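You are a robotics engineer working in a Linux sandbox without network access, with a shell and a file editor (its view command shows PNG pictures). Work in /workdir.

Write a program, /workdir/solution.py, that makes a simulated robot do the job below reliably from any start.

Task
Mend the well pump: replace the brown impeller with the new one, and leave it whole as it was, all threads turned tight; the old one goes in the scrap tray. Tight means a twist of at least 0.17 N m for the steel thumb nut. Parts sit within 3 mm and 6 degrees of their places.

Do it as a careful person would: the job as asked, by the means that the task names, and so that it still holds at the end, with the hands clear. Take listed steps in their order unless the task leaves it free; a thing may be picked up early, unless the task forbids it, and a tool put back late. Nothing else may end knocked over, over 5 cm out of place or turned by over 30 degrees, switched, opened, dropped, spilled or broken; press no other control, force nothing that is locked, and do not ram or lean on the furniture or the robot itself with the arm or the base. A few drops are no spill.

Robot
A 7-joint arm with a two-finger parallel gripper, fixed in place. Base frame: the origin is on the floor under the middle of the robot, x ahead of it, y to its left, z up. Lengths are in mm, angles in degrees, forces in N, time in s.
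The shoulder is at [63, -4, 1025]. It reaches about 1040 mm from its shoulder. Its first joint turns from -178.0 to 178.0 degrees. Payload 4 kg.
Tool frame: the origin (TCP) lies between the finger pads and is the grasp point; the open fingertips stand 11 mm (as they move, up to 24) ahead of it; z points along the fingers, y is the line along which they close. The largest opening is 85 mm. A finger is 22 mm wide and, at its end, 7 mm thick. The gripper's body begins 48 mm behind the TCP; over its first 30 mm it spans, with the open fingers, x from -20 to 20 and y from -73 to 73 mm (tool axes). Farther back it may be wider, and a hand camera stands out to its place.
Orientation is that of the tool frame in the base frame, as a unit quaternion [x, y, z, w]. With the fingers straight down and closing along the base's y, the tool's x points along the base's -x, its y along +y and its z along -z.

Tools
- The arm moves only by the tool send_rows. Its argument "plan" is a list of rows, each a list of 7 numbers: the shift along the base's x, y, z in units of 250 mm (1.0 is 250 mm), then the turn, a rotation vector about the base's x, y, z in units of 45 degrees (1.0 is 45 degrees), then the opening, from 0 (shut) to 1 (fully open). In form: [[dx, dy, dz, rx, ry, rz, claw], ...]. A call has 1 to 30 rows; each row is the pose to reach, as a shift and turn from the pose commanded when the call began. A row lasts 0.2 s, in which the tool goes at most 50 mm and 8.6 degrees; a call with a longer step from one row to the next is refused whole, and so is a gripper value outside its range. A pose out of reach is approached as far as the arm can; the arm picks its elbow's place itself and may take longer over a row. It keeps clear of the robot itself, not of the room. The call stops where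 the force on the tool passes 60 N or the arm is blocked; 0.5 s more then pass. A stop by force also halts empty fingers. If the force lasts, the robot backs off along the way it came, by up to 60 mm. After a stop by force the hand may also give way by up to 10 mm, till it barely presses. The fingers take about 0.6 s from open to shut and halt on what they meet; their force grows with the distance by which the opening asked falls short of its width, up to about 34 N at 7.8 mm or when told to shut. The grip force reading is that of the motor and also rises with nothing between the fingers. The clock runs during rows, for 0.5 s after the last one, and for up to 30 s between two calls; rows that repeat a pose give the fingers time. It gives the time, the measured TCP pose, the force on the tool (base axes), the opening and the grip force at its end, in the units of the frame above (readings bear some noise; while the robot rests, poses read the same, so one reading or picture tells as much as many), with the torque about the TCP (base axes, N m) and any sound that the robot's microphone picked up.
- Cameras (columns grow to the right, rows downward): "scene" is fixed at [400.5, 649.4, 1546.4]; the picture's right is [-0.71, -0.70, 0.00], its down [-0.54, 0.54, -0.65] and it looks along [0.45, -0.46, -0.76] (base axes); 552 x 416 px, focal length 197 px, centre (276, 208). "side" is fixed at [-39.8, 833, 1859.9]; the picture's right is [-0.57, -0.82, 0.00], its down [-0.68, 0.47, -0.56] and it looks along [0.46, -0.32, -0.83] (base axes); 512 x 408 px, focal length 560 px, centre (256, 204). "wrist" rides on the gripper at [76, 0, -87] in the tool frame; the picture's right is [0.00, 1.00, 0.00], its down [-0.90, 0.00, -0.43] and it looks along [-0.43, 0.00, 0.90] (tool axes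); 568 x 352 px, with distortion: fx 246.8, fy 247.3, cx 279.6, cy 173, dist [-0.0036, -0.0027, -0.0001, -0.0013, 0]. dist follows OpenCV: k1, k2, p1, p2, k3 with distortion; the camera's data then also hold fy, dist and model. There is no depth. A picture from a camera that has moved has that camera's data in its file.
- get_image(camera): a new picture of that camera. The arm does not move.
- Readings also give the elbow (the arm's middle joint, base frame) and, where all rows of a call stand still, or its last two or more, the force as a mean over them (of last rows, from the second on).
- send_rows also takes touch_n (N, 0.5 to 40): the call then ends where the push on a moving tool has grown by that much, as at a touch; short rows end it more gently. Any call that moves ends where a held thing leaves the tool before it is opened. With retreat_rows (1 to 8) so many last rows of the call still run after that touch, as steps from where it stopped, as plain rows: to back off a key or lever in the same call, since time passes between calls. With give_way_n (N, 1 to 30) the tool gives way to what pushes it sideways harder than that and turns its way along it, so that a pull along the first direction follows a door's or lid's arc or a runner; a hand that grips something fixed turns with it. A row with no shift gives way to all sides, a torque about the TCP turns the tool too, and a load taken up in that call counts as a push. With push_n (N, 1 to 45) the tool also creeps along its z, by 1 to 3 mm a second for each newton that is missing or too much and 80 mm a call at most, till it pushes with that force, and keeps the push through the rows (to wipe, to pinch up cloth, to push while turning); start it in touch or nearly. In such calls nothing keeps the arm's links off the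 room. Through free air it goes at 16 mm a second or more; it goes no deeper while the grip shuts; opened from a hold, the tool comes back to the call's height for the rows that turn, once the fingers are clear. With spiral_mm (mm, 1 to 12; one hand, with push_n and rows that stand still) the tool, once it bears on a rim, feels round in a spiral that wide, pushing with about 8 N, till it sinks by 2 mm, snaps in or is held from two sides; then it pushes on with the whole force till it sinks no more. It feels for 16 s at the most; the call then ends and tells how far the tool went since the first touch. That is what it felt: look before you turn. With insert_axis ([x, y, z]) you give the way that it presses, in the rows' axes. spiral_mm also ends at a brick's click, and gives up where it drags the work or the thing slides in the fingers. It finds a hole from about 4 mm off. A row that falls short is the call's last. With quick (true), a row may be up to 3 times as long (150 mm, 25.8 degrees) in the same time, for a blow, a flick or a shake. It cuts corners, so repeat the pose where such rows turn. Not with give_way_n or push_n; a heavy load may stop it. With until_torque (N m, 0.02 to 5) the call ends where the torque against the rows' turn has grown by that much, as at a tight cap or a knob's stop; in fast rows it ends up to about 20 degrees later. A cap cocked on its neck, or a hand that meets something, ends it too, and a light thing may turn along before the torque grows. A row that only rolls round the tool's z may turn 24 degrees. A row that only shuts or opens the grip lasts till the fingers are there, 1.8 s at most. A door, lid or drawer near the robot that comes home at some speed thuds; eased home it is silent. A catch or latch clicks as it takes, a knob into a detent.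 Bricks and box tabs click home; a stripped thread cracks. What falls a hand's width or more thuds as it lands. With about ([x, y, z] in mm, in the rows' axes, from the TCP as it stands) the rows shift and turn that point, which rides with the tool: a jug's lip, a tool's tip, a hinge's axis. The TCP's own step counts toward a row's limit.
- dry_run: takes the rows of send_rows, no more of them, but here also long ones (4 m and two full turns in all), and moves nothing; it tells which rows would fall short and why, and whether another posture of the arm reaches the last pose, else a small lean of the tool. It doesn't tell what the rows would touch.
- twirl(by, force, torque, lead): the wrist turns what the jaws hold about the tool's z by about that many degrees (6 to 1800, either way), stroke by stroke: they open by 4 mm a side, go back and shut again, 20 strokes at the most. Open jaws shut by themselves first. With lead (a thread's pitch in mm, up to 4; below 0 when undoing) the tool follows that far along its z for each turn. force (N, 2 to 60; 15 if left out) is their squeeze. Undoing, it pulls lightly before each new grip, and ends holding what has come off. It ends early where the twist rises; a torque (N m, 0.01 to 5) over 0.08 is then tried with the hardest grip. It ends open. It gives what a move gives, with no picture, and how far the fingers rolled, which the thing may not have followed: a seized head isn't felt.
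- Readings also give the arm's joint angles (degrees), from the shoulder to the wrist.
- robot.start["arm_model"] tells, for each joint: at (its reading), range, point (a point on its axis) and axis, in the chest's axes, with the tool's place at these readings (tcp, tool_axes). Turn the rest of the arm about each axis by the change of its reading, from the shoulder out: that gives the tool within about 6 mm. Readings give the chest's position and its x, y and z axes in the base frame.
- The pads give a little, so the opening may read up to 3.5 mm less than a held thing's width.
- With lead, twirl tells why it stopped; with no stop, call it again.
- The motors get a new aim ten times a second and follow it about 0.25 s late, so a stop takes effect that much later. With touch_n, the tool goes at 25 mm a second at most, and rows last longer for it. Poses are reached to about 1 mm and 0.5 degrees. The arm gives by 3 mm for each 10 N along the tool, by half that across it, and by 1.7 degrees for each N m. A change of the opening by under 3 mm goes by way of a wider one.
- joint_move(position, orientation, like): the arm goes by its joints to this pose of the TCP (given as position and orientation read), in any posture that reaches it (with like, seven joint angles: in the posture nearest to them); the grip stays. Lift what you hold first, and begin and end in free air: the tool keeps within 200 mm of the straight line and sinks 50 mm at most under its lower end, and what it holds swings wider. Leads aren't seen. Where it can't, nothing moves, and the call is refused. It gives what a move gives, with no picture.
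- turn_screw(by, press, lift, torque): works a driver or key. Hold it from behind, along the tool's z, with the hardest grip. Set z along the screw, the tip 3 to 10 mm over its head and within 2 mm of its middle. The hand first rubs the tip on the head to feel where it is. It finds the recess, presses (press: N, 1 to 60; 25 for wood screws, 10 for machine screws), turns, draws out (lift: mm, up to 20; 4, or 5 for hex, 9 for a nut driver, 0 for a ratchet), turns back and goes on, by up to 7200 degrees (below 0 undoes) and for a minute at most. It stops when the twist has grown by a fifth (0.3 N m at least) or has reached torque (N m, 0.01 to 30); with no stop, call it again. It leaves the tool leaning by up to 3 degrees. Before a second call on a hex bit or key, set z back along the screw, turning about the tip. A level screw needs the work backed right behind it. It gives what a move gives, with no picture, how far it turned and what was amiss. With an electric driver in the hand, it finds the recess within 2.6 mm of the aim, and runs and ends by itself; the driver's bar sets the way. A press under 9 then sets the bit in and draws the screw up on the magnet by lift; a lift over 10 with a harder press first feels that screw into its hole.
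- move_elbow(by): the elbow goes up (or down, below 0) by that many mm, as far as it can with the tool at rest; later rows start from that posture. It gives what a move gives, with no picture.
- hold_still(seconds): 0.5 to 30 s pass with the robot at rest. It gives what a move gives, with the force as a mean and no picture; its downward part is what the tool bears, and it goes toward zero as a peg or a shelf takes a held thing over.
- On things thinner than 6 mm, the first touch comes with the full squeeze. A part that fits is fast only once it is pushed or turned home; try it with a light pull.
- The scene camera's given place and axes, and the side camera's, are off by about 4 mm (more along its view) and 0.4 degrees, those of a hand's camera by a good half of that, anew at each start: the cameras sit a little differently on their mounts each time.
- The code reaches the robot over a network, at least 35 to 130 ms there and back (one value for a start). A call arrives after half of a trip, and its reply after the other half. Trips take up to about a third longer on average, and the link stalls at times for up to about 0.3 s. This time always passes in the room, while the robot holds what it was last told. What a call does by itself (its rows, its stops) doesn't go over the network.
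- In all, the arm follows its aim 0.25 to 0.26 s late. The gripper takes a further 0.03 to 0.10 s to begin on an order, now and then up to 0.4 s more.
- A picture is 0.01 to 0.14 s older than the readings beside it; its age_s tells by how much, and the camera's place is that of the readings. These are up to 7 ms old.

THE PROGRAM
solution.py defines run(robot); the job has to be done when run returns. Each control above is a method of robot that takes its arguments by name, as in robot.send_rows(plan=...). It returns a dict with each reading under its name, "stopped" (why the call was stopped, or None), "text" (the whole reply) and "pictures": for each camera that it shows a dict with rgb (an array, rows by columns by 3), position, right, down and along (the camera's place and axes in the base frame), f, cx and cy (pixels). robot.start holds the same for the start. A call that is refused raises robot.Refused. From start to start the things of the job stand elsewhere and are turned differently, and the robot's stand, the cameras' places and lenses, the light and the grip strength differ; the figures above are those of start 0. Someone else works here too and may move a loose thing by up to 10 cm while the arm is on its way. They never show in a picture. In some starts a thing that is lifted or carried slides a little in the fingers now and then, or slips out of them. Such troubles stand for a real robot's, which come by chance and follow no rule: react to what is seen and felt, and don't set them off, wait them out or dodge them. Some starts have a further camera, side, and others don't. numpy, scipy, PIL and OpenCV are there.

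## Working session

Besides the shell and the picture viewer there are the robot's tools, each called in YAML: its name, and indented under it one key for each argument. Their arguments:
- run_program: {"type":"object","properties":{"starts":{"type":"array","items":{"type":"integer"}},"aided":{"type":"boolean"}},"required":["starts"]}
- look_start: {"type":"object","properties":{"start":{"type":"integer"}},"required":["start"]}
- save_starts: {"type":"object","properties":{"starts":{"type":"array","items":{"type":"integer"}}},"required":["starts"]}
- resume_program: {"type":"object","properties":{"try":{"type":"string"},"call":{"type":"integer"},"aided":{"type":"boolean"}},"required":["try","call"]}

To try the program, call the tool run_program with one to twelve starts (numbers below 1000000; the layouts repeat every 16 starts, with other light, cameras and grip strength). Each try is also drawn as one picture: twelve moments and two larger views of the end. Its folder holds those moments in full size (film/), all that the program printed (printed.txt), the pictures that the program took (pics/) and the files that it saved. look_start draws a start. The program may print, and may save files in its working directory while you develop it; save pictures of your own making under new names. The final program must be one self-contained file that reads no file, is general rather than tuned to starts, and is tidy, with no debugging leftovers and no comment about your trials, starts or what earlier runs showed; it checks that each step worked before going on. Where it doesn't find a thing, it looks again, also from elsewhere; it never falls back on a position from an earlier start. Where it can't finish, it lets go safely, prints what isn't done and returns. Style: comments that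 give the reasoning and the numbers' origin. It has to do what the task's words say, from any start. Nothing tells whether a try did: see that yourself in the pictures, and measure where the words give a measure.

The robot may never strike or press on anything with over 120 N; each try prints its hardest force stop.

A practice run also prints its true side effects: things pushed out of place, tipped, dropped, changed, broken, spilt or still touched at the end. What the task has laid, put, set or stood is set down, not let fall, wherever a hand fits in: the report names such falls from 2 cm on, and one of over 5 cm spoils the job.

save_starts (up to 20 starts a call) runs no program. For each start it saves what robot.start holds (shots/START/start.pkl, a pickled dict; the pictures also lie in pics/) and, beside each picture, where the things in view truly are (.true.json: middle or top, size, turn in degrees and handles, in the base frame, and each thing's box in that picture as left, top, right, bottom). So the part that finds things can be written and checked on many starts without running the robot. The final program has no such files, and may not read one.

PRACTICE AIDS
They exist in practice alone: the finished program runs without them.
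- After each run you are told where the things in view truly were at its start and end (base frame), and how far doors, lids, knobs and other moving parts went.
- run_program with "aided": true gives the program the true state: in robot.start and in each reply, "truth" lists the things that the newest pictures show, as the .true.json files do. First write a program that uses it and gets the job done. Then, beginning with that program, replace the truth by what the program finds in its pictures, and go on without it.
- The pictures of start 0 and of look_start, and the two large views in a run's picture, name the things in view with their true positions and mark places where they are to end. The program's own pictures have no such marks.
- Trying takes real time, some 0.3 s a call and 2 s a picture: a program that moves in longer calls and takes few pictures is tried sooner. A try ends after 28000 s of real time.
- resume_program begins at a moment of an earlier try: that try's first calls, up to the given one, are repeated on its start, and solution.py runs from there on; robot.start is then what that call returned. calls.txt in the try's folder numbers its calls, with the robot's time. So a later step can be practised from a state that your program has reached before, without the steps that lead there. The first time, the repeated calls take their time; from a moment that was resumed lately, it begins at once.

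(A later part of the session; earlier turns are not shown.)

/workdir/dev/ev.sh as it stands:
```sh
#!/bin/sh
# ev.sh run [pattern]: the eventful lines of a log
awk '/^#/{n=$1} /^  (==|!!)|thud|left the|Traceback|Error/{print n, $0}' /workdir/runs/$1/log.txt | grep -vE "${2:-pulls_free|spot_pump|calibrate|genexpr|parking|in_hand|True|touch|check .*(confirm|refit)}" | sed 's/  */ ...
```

```bash
cd /workdir && echo 4013; dev/ev.sh 029_start4013 "pulls_free|spot_pump|calibrate|genexpr|parking|touch|take_stock|in_hand|set_down" 125 | grep "new imp" | head -22
```

```text
4013
#245 == check (new impeller) -> (0.70, P([448.56 539.72 720. ] yaw 0.0 tilt 0.0)) confirm
#248 == check (new impeller) -> (0.66, P([448.89 539.79 720. ] yaw 0.0 tilt 0.0)) confirm
#253 == grip (new impeller) -> True 
#259 == check (new impeller) -> (0.73, P([450.08 539.46 720. ] yaw 16.0 tilt 0.3)) confirm
#262 == check (new impeller) -> (0.72, P([449.89 539.58 720. ] yaw 16.0 tilt 0.3)) confirm
#267 == grip (new impeller) -> True 
#268 == INJECT new impeller pump-rel [ -6.3 7.09 197]
#271 !! lower_onto (new impeller) Lost()
#271 !! refit (new impeller) Lost()
#280 == perched (new impeller) -> (0.00, None) [13s] 
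#292 == lying (new impeller) -> (0.72, P([472.52 550.02 738. ] yaw 180.0 tilt 180.0)) 
#292 == SEEK new impeller pump-rel [-37.58 85.04 9. ] tilt 180 ('err', ([-0.52, -0.02, 0. ]), 'true tilt', 180)
#295 == check (new impeller) -> (0.75, P([472.49 549.78 738. ] yaw 180.0 tilt 180.0)) confirm
#295 == any_grip (new impeller) -> (P([469.66 551.42 746] yaw 150.0 tilt 150.0), 38) [7s] 
#302 == check (new impeller) -> (0.71, P([472.57 550. 738. ] yaw 180.0 tilt 180.0)) confirm
#307 == grip (new impeller) -> True 
#336 == lying (new impeller) -> (0.55, P([637.59 611.74 739. ] yaw 90.0 tilt 90.0)) 
#336 == SEEK new impeller pump-rel [127.47 155.56 19. ] tilt 90 ('err', ([-0.49, 0.26, -1. ]), 'true tilt', 90)
#340 == check (new impeller) -> (0.50, P([637.61 611.59 739. ] yaw 90.0 tilt 90.0)) confirm
#340 == any_grip (new impeller) -> (P([637.63 610.06 745] yaw -89.5 tilt 140.0), 38) 
#347 == check (new impeller) -> (0.00, P([637.18 610.19 739. ] yaw 90.0 tilt 90.0)) confirm
#362 == lying (new impeller) -> (0.56, P([637.68 612.07 739. ] yaw 90.0 tilt 90.0)) 
```

```bash
cd /workdir && ls && cat build.sh && wc -l src/*.py && ls runs | tail -5
```

```text
build.sh
dev
pics
runs
shots
solution.py
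src
start0
#!/bin/sh
# build.sh [final | drop | tumble]
cd /workdir
if [ "$1" = final ]; then cat src/[a-y]_*.py > solution.py; else cat src/[a-z]_*.py > solution.py; echo "_MODE = '$1'; _P = ${2:-0.6}" >> solution.py; fi
python -c "import ast;ast.parse(open('solution.py').read())" && wc -l solution.py
   113 src/a_base.py
   122 src/b_shapes.py
   243 src/c_view.py
    41 src/d_survey.py
   235 src/e_hand.py
   339 src/f_bench.py
   208 src/g_plan.py
   618 src/h_job.py
   143 src/z_dev.py
  2062 total
029_start4011
029_start4012
029_start4013
029_start4014
029_start4015
```

```bash
cd /workdir && cat src/h_job.py
```

```text
# ---------------------------------------------------------------- the job

class Job:
    STROKE = 2 * Hand.TWIST
    PITCH = 1.0   # of the M6 rods
    THREAD = 6.0  # how far a nut rises before it is off its thread
    SHORT = 0.25  # the gap under a nut that is run down but not yet tightened
    # N m. A reading has a noise of 0.025, so FIRM is well over the 0.17 asked for. At about 0.4
    # the pads slip on the nut, so they can't strip its thread.
    FIRM, TIGHT = 0.24, 0.32
    # An impeller's hub reads 14 mm between the pads in line with the flats of its bore, and 15 to 16
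    # otherwise. Pads that are off the flats keep twisting it, which can jam it on the shaft.
    FLATS = 14.6

    def __init__(self, robot):
        self.robot, self.hand = robot, Hand(robot)
        self.bench = None
        self.left = ['find the parts', 'scrap the brown impeller', 'fit the new impeller', 'close the pump',
                     'tighten the nuts', 'check the scrap tray']

    def run(self):
        self.survey()
        self.left.pop(0)
        *off, old = self.strip()
        self.left.pop(0)
        self.new.seat, self.new.yaw = old.seat, old.yaw
        self.carry(self.new, self.refit)
        self.left.pop(0)
        for part in reversed(off):
            self.carry(part, self.screw_on if part.shape is NUT else self.refit)
        self.left.pop(0)
        self.tighten_all()
        self.left.pop(0)
        self.travel(self.over(old.pose.place), 85)
        if not self.in_tray(old):
            self.carry(old, self.scrap)
        self.left.pop(0)

    def carry(self, part, deliver):
        """Bring the part where it belongs. If it is lost on the way, get it back."""
        hand = self.hand
        for _ in range(10):
            try:
                self.fetch(part)
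                if deliver(part):
                    return
            except Lost:
                print(f'The {part.name} is neither in the fingers nor in its place; looking for it.')
                hand.load = None
                self.seek(part, hand.pose.place)
        raise Failed(f'the {part.name} could not be put in its place')

    # ------------------------------------------------------------ finding things

    def find_pump(self):
        """Roughly where the pump stands, and the two views that bear it out."""
        hand = self.hand
        height = hand.pose.place[2]
        views = [View(picture) for picture in self.robot.start['pictures'].values()]
        ahead = hand.bearing(hand.pose.place)
        for aside in (None, 0, 35, -35, 70, -70, 105, -105):
            if aside is not None:
                place = hand.shoulder + 450 * level(np.clip(ahead + aside, -170, 170))
                hand.fly(hand.within_reach(hand.twisted(np.array([*place[:2], height]), 140)), 85)
                views = [hand.look(), View(self.robot.get_image(camera='scene')['pictures']['scene'])]
            score, pump = spot_pump(views, Grid(hand.shoulder, 900, 10), range(500, 941, 20), range(0, 180, 15))
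            if score < 0.1:
                continue
            # From two sides, with the pump in the middle of the picture and the hand over the leaflet.
            views = []
            for twist in sorted((-120, 120), key=lambda t: abs(t - hand.twist(hand.aim))):
                yaw = hand.bearing(pump.place) + 180 + twist
                place = pump.place - 85 * level(yaw)
                place[2] = max(place[2] + 330, height - 130)
                hand.fly(hand.within_reach(hand_down(place, yaw)), 85)
                views.append(hand.look())
            score, pump = spot_pump(views, Grid(pump.place, 220, 4), pump.place[2] + np.arange(-72, 73, 6),
                                    pump.yaw + np.arange(-16, 17, 4))
            if score > 0.3:
                return pump, views
        raise Failed('the pump is not to be seen')

    def survey(self):
        hand = self.hand
        hand.straighten()
        pump, views = self.find_pump()
        # Close views from all round: what the camera's error does to one, it undoes in the opposite one.
        for twists in ((135, 45, -45, -135), (100, 0, -100)):
            for twist in np.array(twists) * np.sign(hand.twist(hand.aim)):
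                yaw = hand.bearing(pump.place) + 180 + twist
                tool = hand.within_reach(hand_down(pump.place + 35 * level(yaw) + 210 * UP, yaw))
                if hand.aim.place[2] > tool.place[2] + 40:
                    hand.fly(tool.shifted(30 * UP))
                    if not hand.move(tool, step=5, touch_n=6):
                        raise Failed('something stands higher than the pump should')
                hand.fly(tool)
                views.append(hand.look())
                hand.mind_elbow()
            hand.mount, found, miss = calibrate(views, pump)
            if miss < 1:
                break
        else:
            raise Failed('the pump does not look as it should')
        pump = self.touch_height(found)
        for view in views:
            view.remount(hand.mount)

        self.bench = bench = Bench(pump, hand)
        self.nuts = [Part('nut', NUT, pump * Pose([u, 0, NUT_SEAT])) for u in (-ROD_SPAN, ROD_SPAN)]
        self.head = Part('head', HEAD, pump * Pose(HEAD_SEAT * UP), 'brass')
        self.sleeve = Part('sleeve', SLEEVE, pump * Pose(SLEEVE_SEAT * UP))
        self.stages = [(Part('diffuser', DIFFUSER, pump * Pose((DIFFUSER_SEAT + STAGE * k) * UP), 'black'),
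                        Part('impeller', IMPELLER, pump * Pose((IMPELLER_SEAT + STAGE * k) * UP), 'white'))
                       for k in reversed(range(STAGES))]
        self.new = Part('new impeller', IMPELLER, colour='white')
        bench.things += [*self.nuts, self.head, self.sleeve, *sum(self.stages, ()), self.new]
        for view in views:
            bench.take_stock(view)
        if bench.tray.pose is None:
            self.seek_tray(pump.place)
        score, pose = best(bench.find(self.new, view, pump.place, 300) for view in views)
        if score > SURE:
            bench.enter(self.new, pose)
        else:
            self.seek(self.new, pump.place)

    def touch_height(self, pump):
        """Pictures from straight above can't tell the table's height from the camera's. The shut
        fingertips on a nut's top can; the pump's pose and the camera's mount are put right by it."""
        hand = self.hand
        top = min((pump([u, 0, NUT_SEAT + NUT.height]) for u in (-ROD_SPAN, ROD_SPAN)),
                  key=lambda place: length(place - hand.shoulder))
        error = self.touch(top)
        if error is None:
            raise Failed('no nut is felt where one is seen')
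        hand.mount[:3] += error * hand.look().camera.turn.inv().apply(UP)
        return pump.shifted(error * UP)

    def touch(self, top):
        """Feel with the shut fingertips how much higher than this place a nut's top is; None if it is not there."""
        hand = self.hand
        touching = hand.twisted(top + fingertip(0) * UP, hand.twist(hand.aim))
        hand.fly(touching.shifted(42 * UP))
        hand.fingers(0)
        hand.fly(touching.shifted(13 * UP), step=15)
        error = None if hand.rise(-26, step=2, touch_n=4) else hand.pose.place[2] - touching.place[2]
        hand.rise(42)
        return error

    def look(self, part=None):
        """A picture in which to see this part. The map is brought up to date from it."""
        view = self.hand.look()
        self.bench.take_stock(view)
        view.cover(self.bench.skins(part))
        return view

    def vantages(self, place):
        """Views of the table from high up: first round this place, then all round the pump."""
        hand, bench = self.hand, self.bench
        side = level(hand.bearing(bench.pump.place) + 90)
        now = float(np.clip(hand.twist(hand.aim), -120, 120))
        for target, twist in [(place, now), (place, now - math.copysign(120, now)),
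                              (bench.pump.place + 230 * side, -90), (bench.pump.place - 230 * side, 90),
                              (bench.pump.place, 0), (bench.pump.place + 100 * side, 120),
                              (bench.pump.place - 100 * side, -120)]:
            yaw = hand.bearing(target) + 180 + twist
            over = bench.drawn_in(np.array([*target[:2], bench.z + 320]) - 40 * level(yaw))
            self.travel(hand.within_reach(hand.twisted(over, twist)), None if hand.load else 85)
            yield self.look()

    def seek_tray(self, place):
        if not any(self.bench.track_tray(view) for view in self.vantages(place)):
            raise Failed('the scrap tray is not to be seen')

    def close_views(self, part, place):
        """Views of a place from three sides. Where there is room, the hand comes down warily to
        just over the part's size: from higher up, a nut is only 15 pixels wide."""
        hand, bench, views = self.hand, self.bench, []
        size = math.hypot(2 * part.shape.radius, part.shape.height)
        for twist in np.array([120, 0, -120]) * math.copysign(1, hand.twist(hand.aim)):
            yaw = hand.bearing(place) + 180 + twist
            self.travel(self.over(place - 30 * level(yaw), yaw), 85)
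            heights = np.arange(bench.z + size + HOVER, hand.aim.place[2], 30)
            lows = [hand_down([*hand.aim.place[:2], z], yaw) for z in heights]
            room = Room(bench, part)
            low = next((tool for tool in lows if room.crowding(tool, 85) < 60), None)
            if low:
                hand.move(low, step=5, touch_n=6)
            views.append(self.look(part))
        return views

    def sightings(self, part, place):
        """(match, pose) for each place where a part that was last known about here may have got to."""
        bench, tried = self.bench, []
        at_pump = length((place - bench.pump.place)[:2]) < 110
        if at_pump and part.seat:
            yield bench.perched(part, self.close_views(part, bench.pump.place))
        for _ in self.vantages(place):
            yield 0.0, None
            for spot in bench.lump_places(place)[:5]:
                # A lump seems to shift, or goes, when it is seen from another side.
                if any(length(spot - old) < 25 for old in tried) or bench.lump_at(spot) is None:
                    continue
                views = self.close_views(part, spot)
                tried += [spot, bench.lump_at(spot, spot)]
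                yield bench.lying(part, views, bench.grounds(tried[-1]), Part.RESTS[part.shape])
        if part.seat and not at_pump:
            yield bench.perched(part, self.close_views(part, bench.pump.place))

    def seek(self, part, place):
        part.pose, part.held, found = None, None, []
        for sighting in self.sightings(part, place):
            found.append(sighting)
            # The longer nothing better turns up, the less is asked of the best so far.
            if best(found)[0] > max(SURE + 0.04 - 0.02 * len(found), LIKELY + 0.05):
                break
        score, pose = best(found)
        if score < LIKELY:
            raise Failed(f'the {part.name} is not to be seen')
        self.bench.enter(part, pose)

    def confirm(self, part):
        """Look whether the part still lies where it did; if not, find it."""
        before = part.pose
        score, pose = self.bench.check(part, self.look(part))
        if score < LIKELY - 0.05:
            self.seek(part, before.place)
            return False
        part.pose = pose
        return length(pose.place - before.place) < 6

    def in_tray(self, part):
        self.confirm(part)
        inside = self.bench.tray.pose.inverse()(part.pose(part.shape.middle))
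        return (np.abs(inside) < [TRAY_SIZE[0] / 2, TRAY_SIZE[1] / 2, TRAY.height]).all()

    def check_hold(self, part):
        view = self.look(part)
        part.held = self.bench.in_hand(part, view)
        return view

    # ------------------------------------------------------------ carrying things

    def clear_height(self, goal):
        """The TCP's height at which the hand and its load pass over everything on the way to the goal."""
        hand, bench, hang = self.hand, self.bench, 0.0
        for tool in (hand.aim, hand_down(goal.place, 0), goal):
            tool = Pose(np.zeros(3), tool.turn)
            hang = max(hang, -lowest(tool, 0))
            if hand.load:  # it may slide down by some 8 mm
                hang = max(hang, 8 - (tool * hand.load.held)(hand.load.shape.rims)[:, 2].min())
        way = np.zeros(bench.top.shape, bool)
        way[bench.grid.cells(np.linspace(hand.aim.place, goal.place, 100))] = True
        off, unknown = bench.grid.away(way), np.minimum(bench.unknown(), 270)  # the leaflet's height
        # The camera reaches out by 110 mm, at 70 mm over the TCP.
        return bench.z + 12 + max(max(bench.stands(hand.load).max(), unknown[off < 55].max()) + hang,
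                                  unknown[off < 120].max() - 70)

    def over(self, place, yaw=None):
        """The hand at that height over this place, or, if that is too far off, pointing at it."""
        hand = self.hand
        if yaw is None:
            yaw = hand.bearing(place) + 180 + np.clip(hand.twist(hand.aim), -140, 140)
        place = self.bench.drawn_in(place)
        tool = hand.within_reach(hand_down([*place[:2], self.clear_height(hand_down(place, yaw))], yaw))
        wrist = tool([0, 0, -Hand.WRIST])
        return tool.turned(Rotation.align_vectors([place - wrist], [-UP])[0], wrist)

    def travel(self, goal, opening=None):
        """Up, across, and down to the goal. The hand doesn't cross while it leans, nor turn near a wall."""
        hand, height = self.hand, self.clear_height(goal)
        turns = abs(hand.twist(goal) - hand.twist(hand.aim)) > 15
        if hand.aim.place[2] < height - 3 and not hand.rise(height - hand.aim.place[2], step=15):
            if hand.now['stopped']:
                raise Failed('the hand is held down')
        for tool in (hand.aim, goal):
            place = self.bench.drawn_in(np.array([*tool.place[:2], max(height, tool.place[2])]))
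            if lean(tool) > 15 or (turns and length((place - tool.place)[:2]) > 5):
                hand.fly(hand.within_reach(hand_down(place, facing(tool))), opening)
        low = goal.place[2] < height - 3
        hand.fly(hand.within_reach(goal.shifted((height - goal.place[2]) * UP)) if low else goal, opening)
        hand.mind_elbow()
        if low:
            if lean(goal) > 15 and not hand.move(goal, step=5, touch_n=8) and hand.now['stopped']:
                raise Failed('something is in the way of the hand')
            hand.fly(goal, opening, step=25)

    def hold(self, part, pose):
        """The fingers have shut on the part at this pose, which squares it up and centres it."""
        hand = self.hand
        held = hand.pose.inverse() * pose
        square = Rotation.align_vectors([held.axis * [1, 0, 1]], [held.axis])[0]
        held = held.turned(square, fingertip(hand.opening) * UP)
< truncated lines 294-307 >
...hand.move(goal * Pose(-HOVER * UP), step=12)
        return False

    def let_go(self, part, pose):
        hand = self.hand
        hand.fingers(part.gripped + GAPE)
        part.pose = pose
        hand.move(hand.aim * Pose(-HOVER * UP), step=12)

    def set_down(self, part, goal, slack):
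        """Lower the held part till it bears, and let go; not if it bears more than slack too high,
        or not at all. A part that is let go aslant may tip or roll, and is found anew."""
        hand = self.hand
        self.travel(goal.shifted(25 * UP))
        bears = not hand.move(goal.shifted(-(slack + 7) * UP), step=3, touch_n=4)
        if not bears or hand.pose.place[2] > goal.place[2] + slack:
            return False
        pose = hand.pose * part.held
        self.let_go(part, upright([*pose.place[:2], goal(part.held.place)[2]], pose.yaw))
        if pose.tilt > 12:
            self.seek(part, pose.place)
        return True

    def park(self, part):
        bench = self.bench
        for slack in (5, 15, 15, 15):
            keep_clear = [thing.pose.place for thing in (self.new, bench.tray) if thing.pose]
            goal = Room(bench, part).parking(keep_clear)
            self.travel(self.over(goal.place, facing(goal)))
            self.check_hold(part)
            goal = Room(bench, part).parking(keep_clear)
            if self.set_down(part, goal, slack):
                return True
            bench.lumps[bench.grid.off(goal(part.held.place)) < 25] = True
        raise Failed(f'the {part.name} could not be set down')

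    def push(self, part, start, shift):
        """Push the part gently with the shut fingertips, and find it again."""
        hand = self.hand
        self.travel(start.shifted(HOVER * UP), 0)
        if hand.creep(start, (10, 0)):
            hand.move(start.shifted(shift), step=5, touch_n=8)
        hand.rise(HOVER)
        self.seek(part, part.pose.place + shift)

    def fetch(self, part):
        """Pick the part up in the plain grip, wherever it lies by now. If it is on its side or hard
        to get at, it is first taken by any grip and stood in the open, as often as that needs."""
        bench = self.bench
        for attempt in range(15):
            if part.pose is part.seat:
                return self.take(part)
            # Look from the height of the pump, and again from close by: someone may have moved it.
            goal = Room(bench, part).plain_grip()
            self.travel(self.over(part.pose(part.shape.middle), goal and facing(goal)), 85)
            if not self.confirm(part):
                continue
            room = Room(bench, part)
            plain = room.plain_grip()
            goal, width = (plain, part.width) if plain else room.any_grip() or (None, 0)
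            if goal is None:
                self.push(part, *room.stroke())
                continue
            grip = part.pose.inverse() * goal
            self.travel(goal * Pose(-HOVER * UP), width + GAPE)
            if not self.confirm(part):
                continue
            pose = part.pose
            if self.grip(part, pose, pose * grip, width):
                if plain and part.shape is NUT and length(pose.place - part.seat.place) < self.THREAD + 2:
                    self.unscrew(part, self.THREAD)
                if part.colour == 'brown' and (plain or attempt > 3):  # scrap may lie any way up
                    return
                if not plain:
                    self.park(part)
                elif part.shape is IMPELLER and self.hand.opening > self.FLATS and attempt < 8:
                    self.check_hold(part)  # which shows the way round it is
                    self.let_go(part, self.hand.pose * part.held)
                else:
                    return
            else:
                self.seek(part, pose.place)
        raise Failed(f'the {part.name} could not be picked up')

    # ------------------------------------------------------------ taking the pump apart

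    def strip(self):
        """Take parts off, down to the brown impeller, which goes in the tray. Gives them in order."""
        off = []
        for part in (*self.nuts, self.head, self.sleeve, *sum(self.stages, ())):
            try:
                self.carry(part, lambda part: self.scrap(part) if part.colour == 'brown' else self.park(part))
            except Failed:  # what has slipped into a corner of the tray may stay there
                if not (part.colour == 'brown' and part.pose and self.in_tray(part)):
                    raise
            off.append(part)
            if part.colour == 'brown':
                return off
        raise Failed('there is no brown impeller in the pump')

    def take(self, part):
        """Take a part from its seat. The head is gripped by two flats of its boss; the parts under
        it 30 degrees off the line of the rods, so that neither rod hides them from the camera."""
        hand, bench, shape = self.hand, self.bench, part.shape
        if shape is NUT:
            part.yaw = hand.bearing(part.seat.place) + 180 - Hand.TWIST
        else:
            yaws = bench.pump.yaw + np.array((90, -90) if shape is HEAD else (30, -30, 150, -150))
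            part.yaw = min(yaws, key=lambda yaw: abs(hand.twist(hand_down(bench.pump.place, yaw))))
        for _ in range(3):
            self.travel(hand_down(part.seat.place + (part.hold + HOVER) * UP, part.yaw), part.width + GAPE)
            view = self.look(part)
            pose = fit([view], shape, part.seat, [1, 1, 0, 0, 0, 1.0 * (shape is HEAD)])
            if shape is IMPELLER:
                part.colour = 'brown'
                if not bench.looks_like(part, view, pose):
                    part.colour = 'white'
            if self.grip(part, pose, hand_down(pose.place + part.hold * UP, part.yaw), part.width):
                if shape is NUT:
                    part.seat = Pose((part.seat.place + pose.place) / 2, part.seat.turn)
                    self.unscrew(part, 0.0)
                return
        raise Failed(f'the {part.name} could not be gripped')

    def regrip(self, nut, twist, raised):
        """Open, turn back to this twist, and shut again; raised is how far the nut is off its seat."""
        hand = self.hand
        goal = hand.twisted(nut.seat.place + (nut.hold + raised) * UP, twist)
        hand.fingers(nut.width + 8)
        hand.settle()
        turn = twist - hand.twist(hand.aim)
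        count = math.ceil(abs(turn) / 12) or 1
        hand.send([((goal.place - hand.aim.place) * t, -hand.aim.axis * turn * t)
                   for t in np.arange(1, count + 1) / count])
        hand.fingers(0)
        if abs(hand.opening - nut.width) > 3:
            raise Lost
        self.hold(nut, nut.seat.shifted(raised * UP))
        nut.pose = nut.seat

    def pulls_free(self):
        """Pull lightly: 6 mm of the arm's give is about 15 N. If the nut holds, go back."""
        hand = self.hand
        before = hand.pose.place[2]
        hand.rise(6, step=3, rest=1)
        if hand.pose.place[2] > before + 4:
            return True
        hand.rise(-6)
        return False

    def unscrew(self, nut, raised):
        rise = self.PITCH * self.STROKE / 360
        for _ in range(15):
            if raised > self.THREAD - 0.5 and self.pulls_free():
                nut.pose = None
                return
            self.regrip(nut, -Hand.TWIST, raised)
            self.hand.roll(self.STROKE, rise)
            raised = min(raised + rise, self.THREAD)
        raise Failed('a nut does not come off')

    def scrap(self, old):
        bench = self.bench
        for slack in (5, 15, 15, 15):
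            self.travel(self.over(bench.tray.pose.place).shifted(30 * UP))
            if not bench.track_tray(self.check_hold(old)):
                self.seek_tray(bench.tray.pose.place)
            shifts = lattice(12, 24, 12, 0)
            places = bench.tray.pose(shifts + TRAY_FLOOR * UP)
            goal = Room(bench, old).putting(places, np.linalg.norm(shifts, axis=1), leans=range(0, 36, 4))
            if goal and self.set_down(old, goal, slack):
                return self.in_tray(old)
        raise Failed('the brown impeller could not be laid in the tray')

    # ------------------------------------------------------------ putting the pump together

    def tool_for(self, part, place, yaw):
        """The tool's pose, at about this yaw, in which the held part stands upright at the place."""
        turn = hand_down(place, yaw).turn
        turn = Rotation.align_vectors([UP], [(turn * part.held.turn).apply(UP)])[0] * turn
        return Pose(place - turn.apply(part.held.place), turn)

    def lower_onto(self, part, yaw, meets, home):
        """Lower the held part over its seat. meets is the height of its underside at which it
        first comes on something, and home that at which it is down. Tells whether it got there."""
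        hand = self.hand
        place = np.array([*part.seat.place[:2], self.bench.z + home])
        entry = max(meets, SHAFT_TOP) - home

        def short():
            return hand.pose.place[2] - goal.place[2]

        # Each try looks anew how the part is held. The six-sided bore has 8 degrees of play.
        for turn in (0, 12, -12):
            self.travel(self.tool_for(part, place + (entry + 22) * UP, yaw))
            self.check_hold(part)
            if lean(part.held) > 12:
                break
            if part.shape is IMPELLER:
                yaw = facing(hand.pose) + wrap(part.seat.yaw + turn - (hand.pose * part.held).yaw, 60)
            elif part.shape is HEAD:
                yaw = facing(hand.pose) + wrap(part.seat.yaw - (hand.pose * part.held).yaw, 180)
            goal = self.tool_for(part, place, yaw)
            hand.creep(goal, [entry + 13, *(meets - home + np.array([9, 5, 2]))])
            hand.move(goal.shifted(-6 * UP), step=3, touch_n=10)
            if short() > 2.5:
                hand.send([(np.zeros(3), np.zeros(3))] * 2, push_n=10, spiral_mm=4)
            if short() > 2.5:
                hand.rise(-short() - 6, step=3, touch_n=10)
            # What is well on the shaft and sticks is held askew by the fingers; let go, it slides home.
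            if short() < 2.5 or (part.shape is IMPELLER and short() < meets - home - 8):
                return True
        self.park(part)  # to grip it afresh
        return False

    def refit(self, part):
        home = part.seat.place[2] - self.bench.z
        meets = {HEAD: ROD_TOP - 13, SLEEVE: SHAFT_TOP - 9, DIFFUSER: home + STAGE, IMPELLER: SHAFT_TOP}[part.shape]
        if not self.lower_onto(part, part.yaw, meets, home):
            return False
        self.let_go(part, part.seat)
        if self.bench.check(part, self.look(part), 2)[0] < LIKELY - 0.1:
            raise Lost
        return True

    def screw_on(self, nut):
        """Start the nut and run it down till it is just short of the head. If one were tightened
        while the other ear is free, it would lever the head up out of the sleeve."""
        hand, gap = self.hand, self.THREAD
        if not self.lower_onto(nut, hand.bearing(nut.seat.place) + 180 + Hand.TWIST, ROD_TOP, NUT_SEAT + gap):
            return False
        for _ in range(5):
            self.regrip(nut, Hand.TWIST, gap)
            if gap > self.THREAD - self.PITCH:
                hand.rise(-2)  # about 5 N, so that the thread takes
            # The first run stays well short, since only a touch tells where the nut has got to.
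            angle = 360 * (gap - (1.5 if gap > 3 else self.SHORT)) / self.PITCH
            while angle > 0:
                stroke = min(angle, self.STROKE)
                hand.roll(-stroke, -self.PITCH * stroke / 360)
                angle, gap = angle - stroke, gap - self.PITCH * stroke / 360
                if angle > 0:
                    self.regrip(nut, Hand.TWIST, gap)
            self.let_go(nut, nut.seat)
            gap = self.touch(nut.seat([0, 0, NUT.height]))
            if gap is None:
                raise Lost
            if gap < 2 * self.SHORT:
                return True
            self.come_down_on(nut, gap)
        raise Failed('a nut does not run down its thread')

    def come_down_on(self, nut, raised):
        """Put the open fingers round a nut that is on its thread, with a whole stroke ahead."""
        goal = self.hand.twisted(nut.seat.place + (nut.hold + raised) * UP, Hand.TWIST)
        self.travel(goal.shifted(HOVER * UP), nut.width + 8)
        if not self.hand.creep(goal, (20, 3)):
            raise Failed('the fingers do not get round a nut')

    def tighten(self, nut):
        """Turn in small steps till the nut is tight, or has been firm for 60 degrees, over which the
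        twist would grow by 0.9 N m if the pads held. Gives how far it turned before it was firm,
        and the most twist that it bore."""
        hand, firm, twist = self.hand, None, 0.0
        self.come_down_on(nut, self.SHORT)
        self.regrip(nut, Hand.TWIST, self.SHORT)
        for angle in range(5, 900, 5):
            if hand.twist(hand.aim) < 5 - Hand.TWIST:
                self.regrip(nut, Hand.TWIST, self.SHORT)
            hand.roll(-5, step=2.5)
            twist = max(twist, hand.now['ft_torque'][2])
            if firm is None and twist > self.FIRM:
                firm = angle
            if twist > self.TIGHT or (firm and angle >= firm + 60):
                self.let_go(nut, nut.seat)
                return firm, twist
        raise Failed('a nut does not get tight')

    def tighten_all(self):
        """Each nut in turn, till both are found still tight: 35 degrees are the give of the pads and the arm."""
        done = []
        for nut in self.nuts * 5:
            done.append(self.tighten(nut))
            angles, twists = zip(*done[-2:])
            if len(done) > 2 and max(angles) <= 35:
                print('The nuts bear a twist of {:.2f} and {:.2f} N m.'.format(*twists))
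                return
        raise Failed('the nuts do not stay tight')

    def withdraw(self):
        """Leave nothing in the hand, and the hand clear."""
        hand, part = self.hand, self.hand.load
        if self.bench is None:
            return
        if part and part.pose is None:
            try:
                self.park(part)
            except (Failed, Lost):
                if hand.load and hand.opening > 6:  # lay it on whatever is below
                    hand.move(Pose([*hand.aim.place[:2], self.bench.z], hand.aim.turn), step=5, touch_n=4)
        hand.fingers(max(hand.asked, hand.opening + 8))
        hand.rise(max(self.clear_height(hand.aim) + 40 - hand.aim.place[2], 1), step=25)


def run(robot):
    job = Job(robot)
    for step in (job.run, job.withdraw):
        try:
            step()
        except (Failed, Lost, robot.Refused) as trouble:
            print(f'Stopped: {str(trouble) or "a part is not where it should be"}.')
    print('Not done: ' + ', '.join(job.left) + '.' if job.left else 'The pump is mended.')
```

```bash
cd /workdir && cat src/f_bench.py
```

```text
# ---------------------------------------------------------------- the table and what is on it

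SURE = 0.5     # the match of a part that is in plain view; other things give under 0.45
LIKELY = 0.35  # will do where the part is expected, or where nothing better is found
GAPE = 14      # by which the fingers open wider than what they go round
HOVER = 45     # back from a grip: the part shows whole between the open fingers
ROOM = 400     # half the table's width; farther from the pump there may be walls
SWING = 38     # the same as an angle at the shoulder, which is about 500 mm from the table's near half


class Part:
    """A loose thing, and what is known of it. seat is its pose in the pump."""

    # The TCP's height over the underside in the plain grip from above, in which the tips end 2 to
    # 4 mm over whatever is under them. Then the waists (height, width) by which it can be held;
    # the plain grip is on the first.
    GRIPS = {NUT: (28, [(9.5, 23.5)]), HEAD: (46.5, [(28, 32), (45, 26), (16, 56)]), SLEEVE: (81, [(58, 54)]),
             DIFFUSER: (26, [(9, 46)]), IMPELLER: (33.5, [(14, 16), (4, 38)]), TRAY: (0, [(0, 0)])}
    # The ways (tilt, roll about its own axis) in which it lies still on a plane, by its convex hull.
    RESTS = {NUT: [(0, 0), (42, 0), (90, 0), (180, 0)], SLEEVE: [(0, 0), (90, 0)],
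             DIFFUSER: [(0, 0), (90, 0), (180, 0)], IMPELLER: [(0, 0), (90, 0), (138, 0), (180, 0)],
             HEAD: [(0, 0), (70, 90), (90, 90), (114, 90), (147, 0), (180, 0)]}

    def __init__(self, name, shape, seat=None, colour=None):
        self.name, self.shape, self.colour = name, shape, colour
        self.hold, self.waists = self.GRIPS[shape]
        self.width = self.waists[0][1]
        self.seat = self.pose = seat  # pose is None while it is carried or lost
        self.held = None              # its pose in the tool's axes
        self.gripped = self.width     # the opening that was read on it
        self.yaw = None               # the tool's yaw when it was taken from the pump
        self.laid_out = seat is None  # whether it stands where a person put it


class Bench:
    """A map of the table round the pump: where it is bare, and what stands on it."""

    def __init__(self, pump, hand):
        self.pump, self.hand, self.z = pump, hand, pump.place[2]
        self.grid = Grid(pump.place, 480, 4)
        self.top = np.zeros(self.grid.x.shape, bool)  # the cells that are known to be table
        self.lumps = np.zeros(self.grid.x.shape, bool)  # those where something unknown lies
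        self.tray = Part('scrap tray', TRAY)
        self.things = [self.tray]

    def solids(self, skip=None):
        """(shape, pose) of all that is known."""
        poses = [self.hand.pose * thing.held if thing is self.hand.load else thing.pose for thing in self.things]
        return [(BASE, self.pump)] + [(thing.shape, pose) for thing, pose in zip(self.things, poses)
                                      if pose and thing is not skip]

    def skins(self, skip=None):
        return np.vstack([pose(shape.cloud) for shape, pose in self.solids(skip)])

    def stands(self, skip=None):
        """How high the known things stand over each cell."""
        heights, points = np.zeros(self.top.shape), self.skins(skip)
        np.maximum.at(heights, self.grid.cells(points), points[:, 2] - self.z)
        return heights

    def table(self):
        """The cells of the table, with the gaps that things and their shadows leave filled in."""
        grid = self.grid
        return grid.away(grid.away(self.top | (self.stands(self.hand.load) > 0)) > 36) > 37

    def past(self, mask):
        """How far each cell lies past the first one of the mask on the line from the robot to it."""
        grid, shoulder = self.grid, self.hand.shoulder
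        sector = np.degrees(np.arctan2(grid.y - shoulder[1], grid.x - shoulder[0])).astype(int) % 360
        radius, first = grid.off(shoulder), np.full(360, 1e4)
        np.minimum.at(first, sector[mask], radius[mask])
        return radius - first[sector]

    def air(self):
        """The cells between the robot and the table."""
        table = self.table()
        past = self.past(table)
        return ~table & (past < 20) & (past > -1e3)

    def unknown(self):
        """How high something may stand over each cell that is neither table nor air. Next to the
        pump that is the leaflet, which leans away from the robot and rises by under 2 mm in each one."""
        air = self.air()
        unknown = ndimage.binary_opening(~self.table() & ~air, iterations=3)
        return np.where((self.grid.off(self.pump.place) > ROOM) & ~air, 1e3, unknown * (2 * self.past(unknown) + 5))

    def drawn_in(self, place):
        """The nearest place at which the hand has room to turn round. Its camera stands out by 110 mm,
        and the elbow swings by 12 degrees as it turns."""
        out = (place - self.pump.place) * [1, 1, 0]
        place = place - out * max(0, 1 - (ROOM - 115) / (length(out) + 1e-9))
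        aside = wrap(self.hand.bearing(place) - self.hand.bearing(self.pump.place))
        return Pose(place).turned(spin((np.clip(aside, 12 - SWING, SWING - 12) - aside) * UP), self.hand.shoulder).place

    def overswing(self, tool):
        """By how many degrees the elbow, on the way to this pose, leaves the room that is known to be
        free: close to the shoulder, toward the pump, and toward the things put out for the robot."""
        hand = self.hand
        elbows = hand.elbows(tool, max(tool.place[2], self.z + 180))
        if elbows is None:
            return math.inf
        ahead = upright(hand.shoulder, hand.bearing(self.pump.place)).inverse()
        laid_out = [heading(ahead(thing.pose.place)) for thing in self.things if thing.pose and thing.laid_out]
        left, right = (max([SWING] + [side * angle + 12 for angle in laid_out]) for side in (1, -1))
        return max([0] + [max(heading(elbow) - left, -right - heading(elbow))
                          for elbow in ahead(elbows[len(elbows) // 3:]) if abs(elbow[1]) > 150])

    def floors(self):
        """The level grounds over the table: (their cells, how far outside; height; colour)."""
        floors = [(self.grid.outside(self.pump, *PLATE[:2]), PLATE[2], 'blue')]
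        if self.tray.pose:
            floors.append((self.grid.outside(self.tray.pose, *TRAY_SIZE) + 3, TRAY_FLOOR, 'red'))
        return floors

    def grounds(self, place):
        """The places under this one on which a thing may lie; two of them near a floor's edge."""
        gaps = [(outside[self.grid.cells(place)], height) for outside, height, _ in self.floors()]
        heights = [height for gap, height in gaps if gap < 15] + [0] * all(gap > -15 for gap, _ in gaps)
        return [np.array([*place[:2], self.z + height]) for height in heights]

    # ------------------------------------------------------------ keeping the map up

    def in_sight(self, view):
        """The cells that the unknown can't hide from this view."""
        sight = np.linspace(self.grid.at(self.z), view.camera.place, 12)[1:-1]
        return (self.unknown()[self.grid.cells(sight)] < sight[..., 2] - self.z).all(0)

    def chart(self, view):
        """Enter the bare table that the view shows, and the lumps: on the table whatever has sharp
        edges, which shadows have not, and on the plate or in the tray whatever has another colour."""
        grid = self.grid
        view.cover(self.skins())
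        gap = grid.outside(self.pump, *PLATE[:2])
        seeds = (grid.away(~self.top) > 20) & self.in_sight(view) if self.top.any() else (gap > 15) & (gap < 70)
        bare = view.bare(grid.at(self.z)[seeds])
        self.top |= ndimage.binary_opening(pick(bare, view.pixels(grid.at(self.z))) > 0.5, iterations=2)
        sharp = cv2.dilate(ramp(np.sqrt(view.slopes[..., 0] + view.slopes[..., 2]), 0.03, 0.06), np.ones((9, 9)))
        points = grid.at(self.z + 8)
        strange = pick(sharp * (1 - bare), view.pixels(points))
        seen = view.shows(points) & (pick(cv2.dilate(view.nearness, np.ones((9, 9))), view.pixels(points)) == 0)
        for outside, height, colour in self.floors():
            points, inside = grid.at(self.z + height), outside < -3
            strange[inside] = 1 - pick(view.tint(colour), view.pixels(points))[inside]
            seen[inside] = (view.shows(points) & (grid.away(self.stands() > height + 4) > 4))[inside]
        seen = ndimage.binary_erosion(seen & self.in_sight(view))
        seen &= (grid.away(~self.table()) > 10) & (grid.off(self.pump.place) < ROOM - 15)
        self.lumps[seen] = (ndimage.uniform_filter(strange * seen, 3) > 0.8)[seen]

    def lump_places(self, near):
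        """The middles of the lumps, the nearest first. Even a nut covers ten cells."""
        labels, count = ndimage.label(ndimage.binary_dilation(self.lumps, iterations=2))
        lumps = [self.grid.at(self.z)[self.lumps & (labels == k + 1)] for k in range(count)]
        places = [cells.mean(0) for cells in lumps if len(cells) > 4]
        return sorted(places, key=lambda place: length((place - near)[:2]))

    def lump_at(self, place, otherwise=None):
        """The middle of the lump that is at this place."""
        return next((lump for lump in self.lump_places(place) if length(lump - place) < 40), otherwise)

    def enter(self, part, pose):
        """The part is known to be there, so it is no lump any more."""
        part.pose = pose
        self.lumps[self.grid.off(pose(part.shape.middle)) < part.shape.radius + 0.6 * part.shape.height] = False

    def take_stock(self, view):
        """Bring the map up to date. If a loose thing is seen to have gone from its place and a lump
        nearby looks like it, someone has moved it."""
        self.track_tray(view)
        self.chart(view)
        for thing in self.things[1:]:
            if thing.pose and thing.pose is not thing.seat and thing.pose.tilt < 8:
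                view.cover(self.skins(thing))
                if view.shows(thing.pose(thing.shape.rims)).mean() > 0.8 and self.check(thing, view)[0] < LIKELY:
                    score, pose = self.find(thing, view, thing.pose.place, 130)
                    if score > SURE:
                        self.enter(thing, pose)

    # ------------------------------------------------------------ telling things

    def redness(self, view, pose):
        """How much of a tray at this pose is red in the view; None if too little of it shows."""
        view.cover(self.skins(self.tray))
        points = pose(TRAY.cloud[::5])
        shown = view.shows(points)
        return pick(view.tint('red'), view.pixels(points[shown])).mean() if shown.mean() > 0.4 else None

    def track_tray(self, view):
        """Look for the red oblong, unless it is where it was. Tells whether the view shows it."""
        grid, tray = self.grid, self.tray
        before = tray.pose and self.redness(view, tray.pose)
        if before and before > 0.85:
            return True
        red = pick(view.tint('red'), view.pixels(grid.at(self.z + TRAY.height - 8)))
        scores = {yaw: cv2.filter2D(red, -1, grid.stamp(yaw, *TRAY_SIZE) - grid.stamp(yaw, *TRAY_SIZE, rim=8))
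                  for yaw in range(0, 180, 6)}
        score, yaw = best((score.max(), yaw) for yaw, score in scores.items())
        if score > 0.6:
            view.cover(self.skins(tray))
            turns = [upright(grid.place(scores[yaw].argmax(), self.z), yaw + turn + across)
                     for turn in range(-8, 9, 2) for across in (0, 90)]
            pose = fit([view], TRAY, search([view], TRAY, turns, lattice(2, 20, 20, 0), True)[1], [2, 2, 0, 0, 0, 2])
            gain = match([view], TRAY, pose) - (match([view], TRAY, tray.pose) if tray.pose else 0)
            if (self.redness(view, pose) or 0) > 0.8 and gain > 0.1:
                tray.pose = pose
                return True
        return (before or 0) > 0.7

    def looks_like(self, part, view, pose):
        """Whether the thing at this pose has the part's colour."""
        points = pose(part.shape.cloud)
        points = points[view.shows(points)]
        if len(points) < 20:
            return False
        pixels = view.pixels(points)
        if part.colour == 'brass' and pick(view.glare, pixels).mean() > 0.3:  # it mirrors the lamp
            return True
        for colour in ('brown', 'brass', 'red', 'blue'):
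            if (pick(view.tint(colour), pixels).mean() > 0.4) != (colour == part.colour):
                return False
        table = self.grid.at(self.z)[self.top & (self.grid.off(pose.place) < 200)]
        table = pick(view.rgb, view.pixels(table[view.shows(table)]))
        shade = np.median(pick(view.rgb, pixels)) / np.median(table) if len(table) else 1
        # Black plastic that catches the light is nearly as pale as the table.
        return {'white': shade > 0.75, 'black': shade < 0.9}.get(part.colour, True)

    def judge(self, part, views, pose):
        """(match, pose); the match is void if the colour is wrong in every view. A nut on its side
        mirrors the table in its faces, so a quarter of its outline never shows."""
        score = match(views, part.shape, pose) / (0.75 if part.shape is NUT and 60 < pose.tilt < 120 else 1)
        return score * any(self.looks_like(part, view, pose) for view in views), pose

    def likeliest(self, part, views, found):
        """Of (match, pose) pairs, the one that explains the most. A plain outline matches well where
        a richer one belongs, so each point counts by how much it matches better than chance."""
        def evidence(score, pose):
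            # What stands in another thing's place is that thing; off the table it is a drawing in the leaflet.
            if not self.table()[self.grid.cells(pose(part.shape.middle))]:
                return -math.inf
            inside = min(np.quantile(solid.distance((place.inverse() * pose)(part.shape.cloud)), 0.1)
                         for solid, place in self.solids(part))
            points = sum(view.shows(view.outline(part.shape, pose)[0]).sum() for view in views)
            return (score - 0.3) * points if inside > -1.5 or pose is part.seat else -math.inf

        weight, one = best((evidence(*one), one) for one in found if one[0] > 0.3)
        return one if weight > 0 else (0.0, None)

    def check(self, part, view, reach=4):
        """(match, pose) of the part, close to where it is thought to be. One view can't tell its height."""
        shape, yaws = part.shape, (-4, -2, 0, 2, 4) if part.shape is HEAD or 8 < part.pose.tilt < 172 else (0,)
        poses = [part.pose.turned(spin(yaw * UP), part.pose(shape.middle)) for yaw in yaws]
        _, pose = search([view], shape, poses, lattice(1, reach, reach, 0))
        return self.judge(part, [view], fit([view], shape, pose, [1.5, 1.5, 0, 0, 0, 2 * (len(yaws) > 1)]))

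    def find(self, part, view, near, reach):
        """The best (match, pose) for the part standing upright, among the lumps within reach of a place."""
        view.cover(self.skins(part))
        return best(self.lying(part, [view], self.grounds(place), [(0, 0)]) for place in self.lump_places(near)
                    if length((place - near)[:2]) < reach)

    def lying(self, part, views, grounds, rests):
        """The best (match, pose) for the part in one of these rests, about one of these places."""
        shape, found = part.shape, []
        size = max(shape.radius, shape.height / 2)
        reach = 10 + max(min(shape.radius, 28), shape.height / 2)  # a lump may be just one end of it
        for (tilt, roll), ground in itertools.product(rests, grounds):
            # From one yaw to the next, the part's far end moves by 6 mm at most.
            yaws = np.arange(0, 360 if tilt % 180 else 180 if shape is HEAD else 1, min(15, math.degrees(6 / size)))
            poses = [shape.resting(spin(yaw * UP) * spin(0, tilt, 0) * spin(roll * UP), ground) for yaw in yaws]
            _, pose = search(views, shape, poses, lattice(2.5, reach, reach, 0), True)
            if shape is HEAD and roll:  # on its round parts it rolls till either ear is down
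                rolled = [pose * upright([0, 0, 0], angle) for angle in range(-12, 13, 2)]
                _, pose = search(views, shape, rolled, lattice(1.5, 3, 3, 0), True)
            if shape is NUT:  # too small for the rough search to tell which way it points
                poses = [one.shifted(pose(shape.middle) - one(shape.middle)) for one in poses]
                _, pose = search(views, shape, poses, lattice(1, 6, 6, 0))
            pose = fit(views, shape, pose, [2, 2, 0, 0, 0, 5 * (len(yaws) > 1)], rough=shape is not NUT)
            found += [self.judge(part, views, pose)]
            if len(views) > 1:  # it may lie askew, against or on something
                score, pose = self.judge(part, views, self.freed(part, views, pose))
                found += [(score - 0.05, pose)]
        return self.likeliest(part, views, found)

    def freed(self, part, views, pose):
        """The pose after a fit in which it may shift and tip any way."""
        spread = [3, 3, 3, 10, 10, 5 * (part.shape is HEAD)]
        return fit(views, part.shape, pose, spread, pose.turn, rough=True)

    def perched(self, part, views):
        """The best (match, pose) for the part in its seat, on the shaft or a rod, or on top of what is on them."""
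        shape, found = part.shape, [self.judge(part, views, part.seat)]
        if found[0][0] > SURE and shape is not NUT:
            return found[0]
        if shape is NUT:
            ears = [self.pump([u, 0, NUT_SEAT]) for u in (-40, 40)]
            found = [self.lying(part, views, ears, Part.RESTS[NUT])]
            feet = [[u, 0, NUT_SEAT] for u in (-ROD_SPAN, ROD_SPAN)] + [[0, 0, HEAD_SEAT + HEAD.height - 6]]
        else:
            feet = [[0, 0, part.seat.place[2] - self.z]]
            feet += [[u, 0, 20] for u in (-ROD_SPAN, ROD_SPAN) if shape is not HEAD]
        tips = [spin(0, 0, 0)] + [spin(tilt * level(way)) for tilt in (12, 25, 40) for way in range(0, 360, 45)]
        yaws = (0, -8, 8, -20, 20) if shape is HEAD else (0,)
        for u, _, low in feet:
            for height in np.arange(low, max(ROD_TOP + 5, low + 1), 20) + 9:
                middle = self.pump([u, 0, height]) + shape.middle
                poses = [upright(middle - shape.middle, self.pump.yaw + yaw).turned(tip, middle)
                         for tip in tips for yaw in yaws]
                _, pose = search(views, shape, poses, lattice(2.5, 15, 15, 10), True)
                flipped = [pose * Pose(shape.height * UP, spin(180, 0, 0))] * (shape is NUT)
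                found += [self.judge(part, views, self.freed(part, views, pose)) for pose in [pose] + flipped]
        return self.likeliest(part, views, found)

    def in_hand(self, part, view):
        """How the part sits in the fingers: as it was gripped, or slid down between the pads, or,
        if neither matches, swung about them too."""
        tool, shape = view.tool, part.shape
        was = tool * part.held

        def fitted(poses, shifts, handicap):
            pose = fit([view], shape, search([view], shape, poses, shifts)[1],
                       [0.4, 0.3, 3, 0.5, 1, 2 * (shape is HEAD)], tool.turn)
            return match([view], shape, pose) - handicap, pose

        found = [fitted([was], np.zeros((1, 3)), 0), fitted([was], lattice(0.5, 0, 0, 15), 0.05)]
        if best(found)[0] < LIKELY + 0.05:
            pads = tool([0, 0, fingertip(view.opening) - 6])
            swung = [was.turned(spin(tool.turn.apply([0, angle, 0])), pads) for angle in range(-28, 29, 4)]
            found.append(fitted(swung, tool.turn.apply(lattice(1, 5, 0, 15)), 0.15))
        _, pose = best(found)
        yaw = 0.0
        if shape is IMPELLER:  # turn it to where the flats of its six-sided bore show
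            top = Pose((IMPELLER.height - HUB.height) * UP)
            hubs = [pose * upright(top.place, yaw) for yaw in range(-30, 30, 2)]
            yaw = (pose.inverse() * search([view], HUB, hubs, lattice(0.4, 0.8, 0.8, 0))[1]).yaw
        # One view is good to about 1 mm and 2 degrees; within that, the grip itself tells better.
        if length(pose.place - was.place) < 2 and between(pose.axis, was.axis) < 3.5:
            pose = was
        return tool.inverse() * pose * upright([0, 0, 0], yaw)
```

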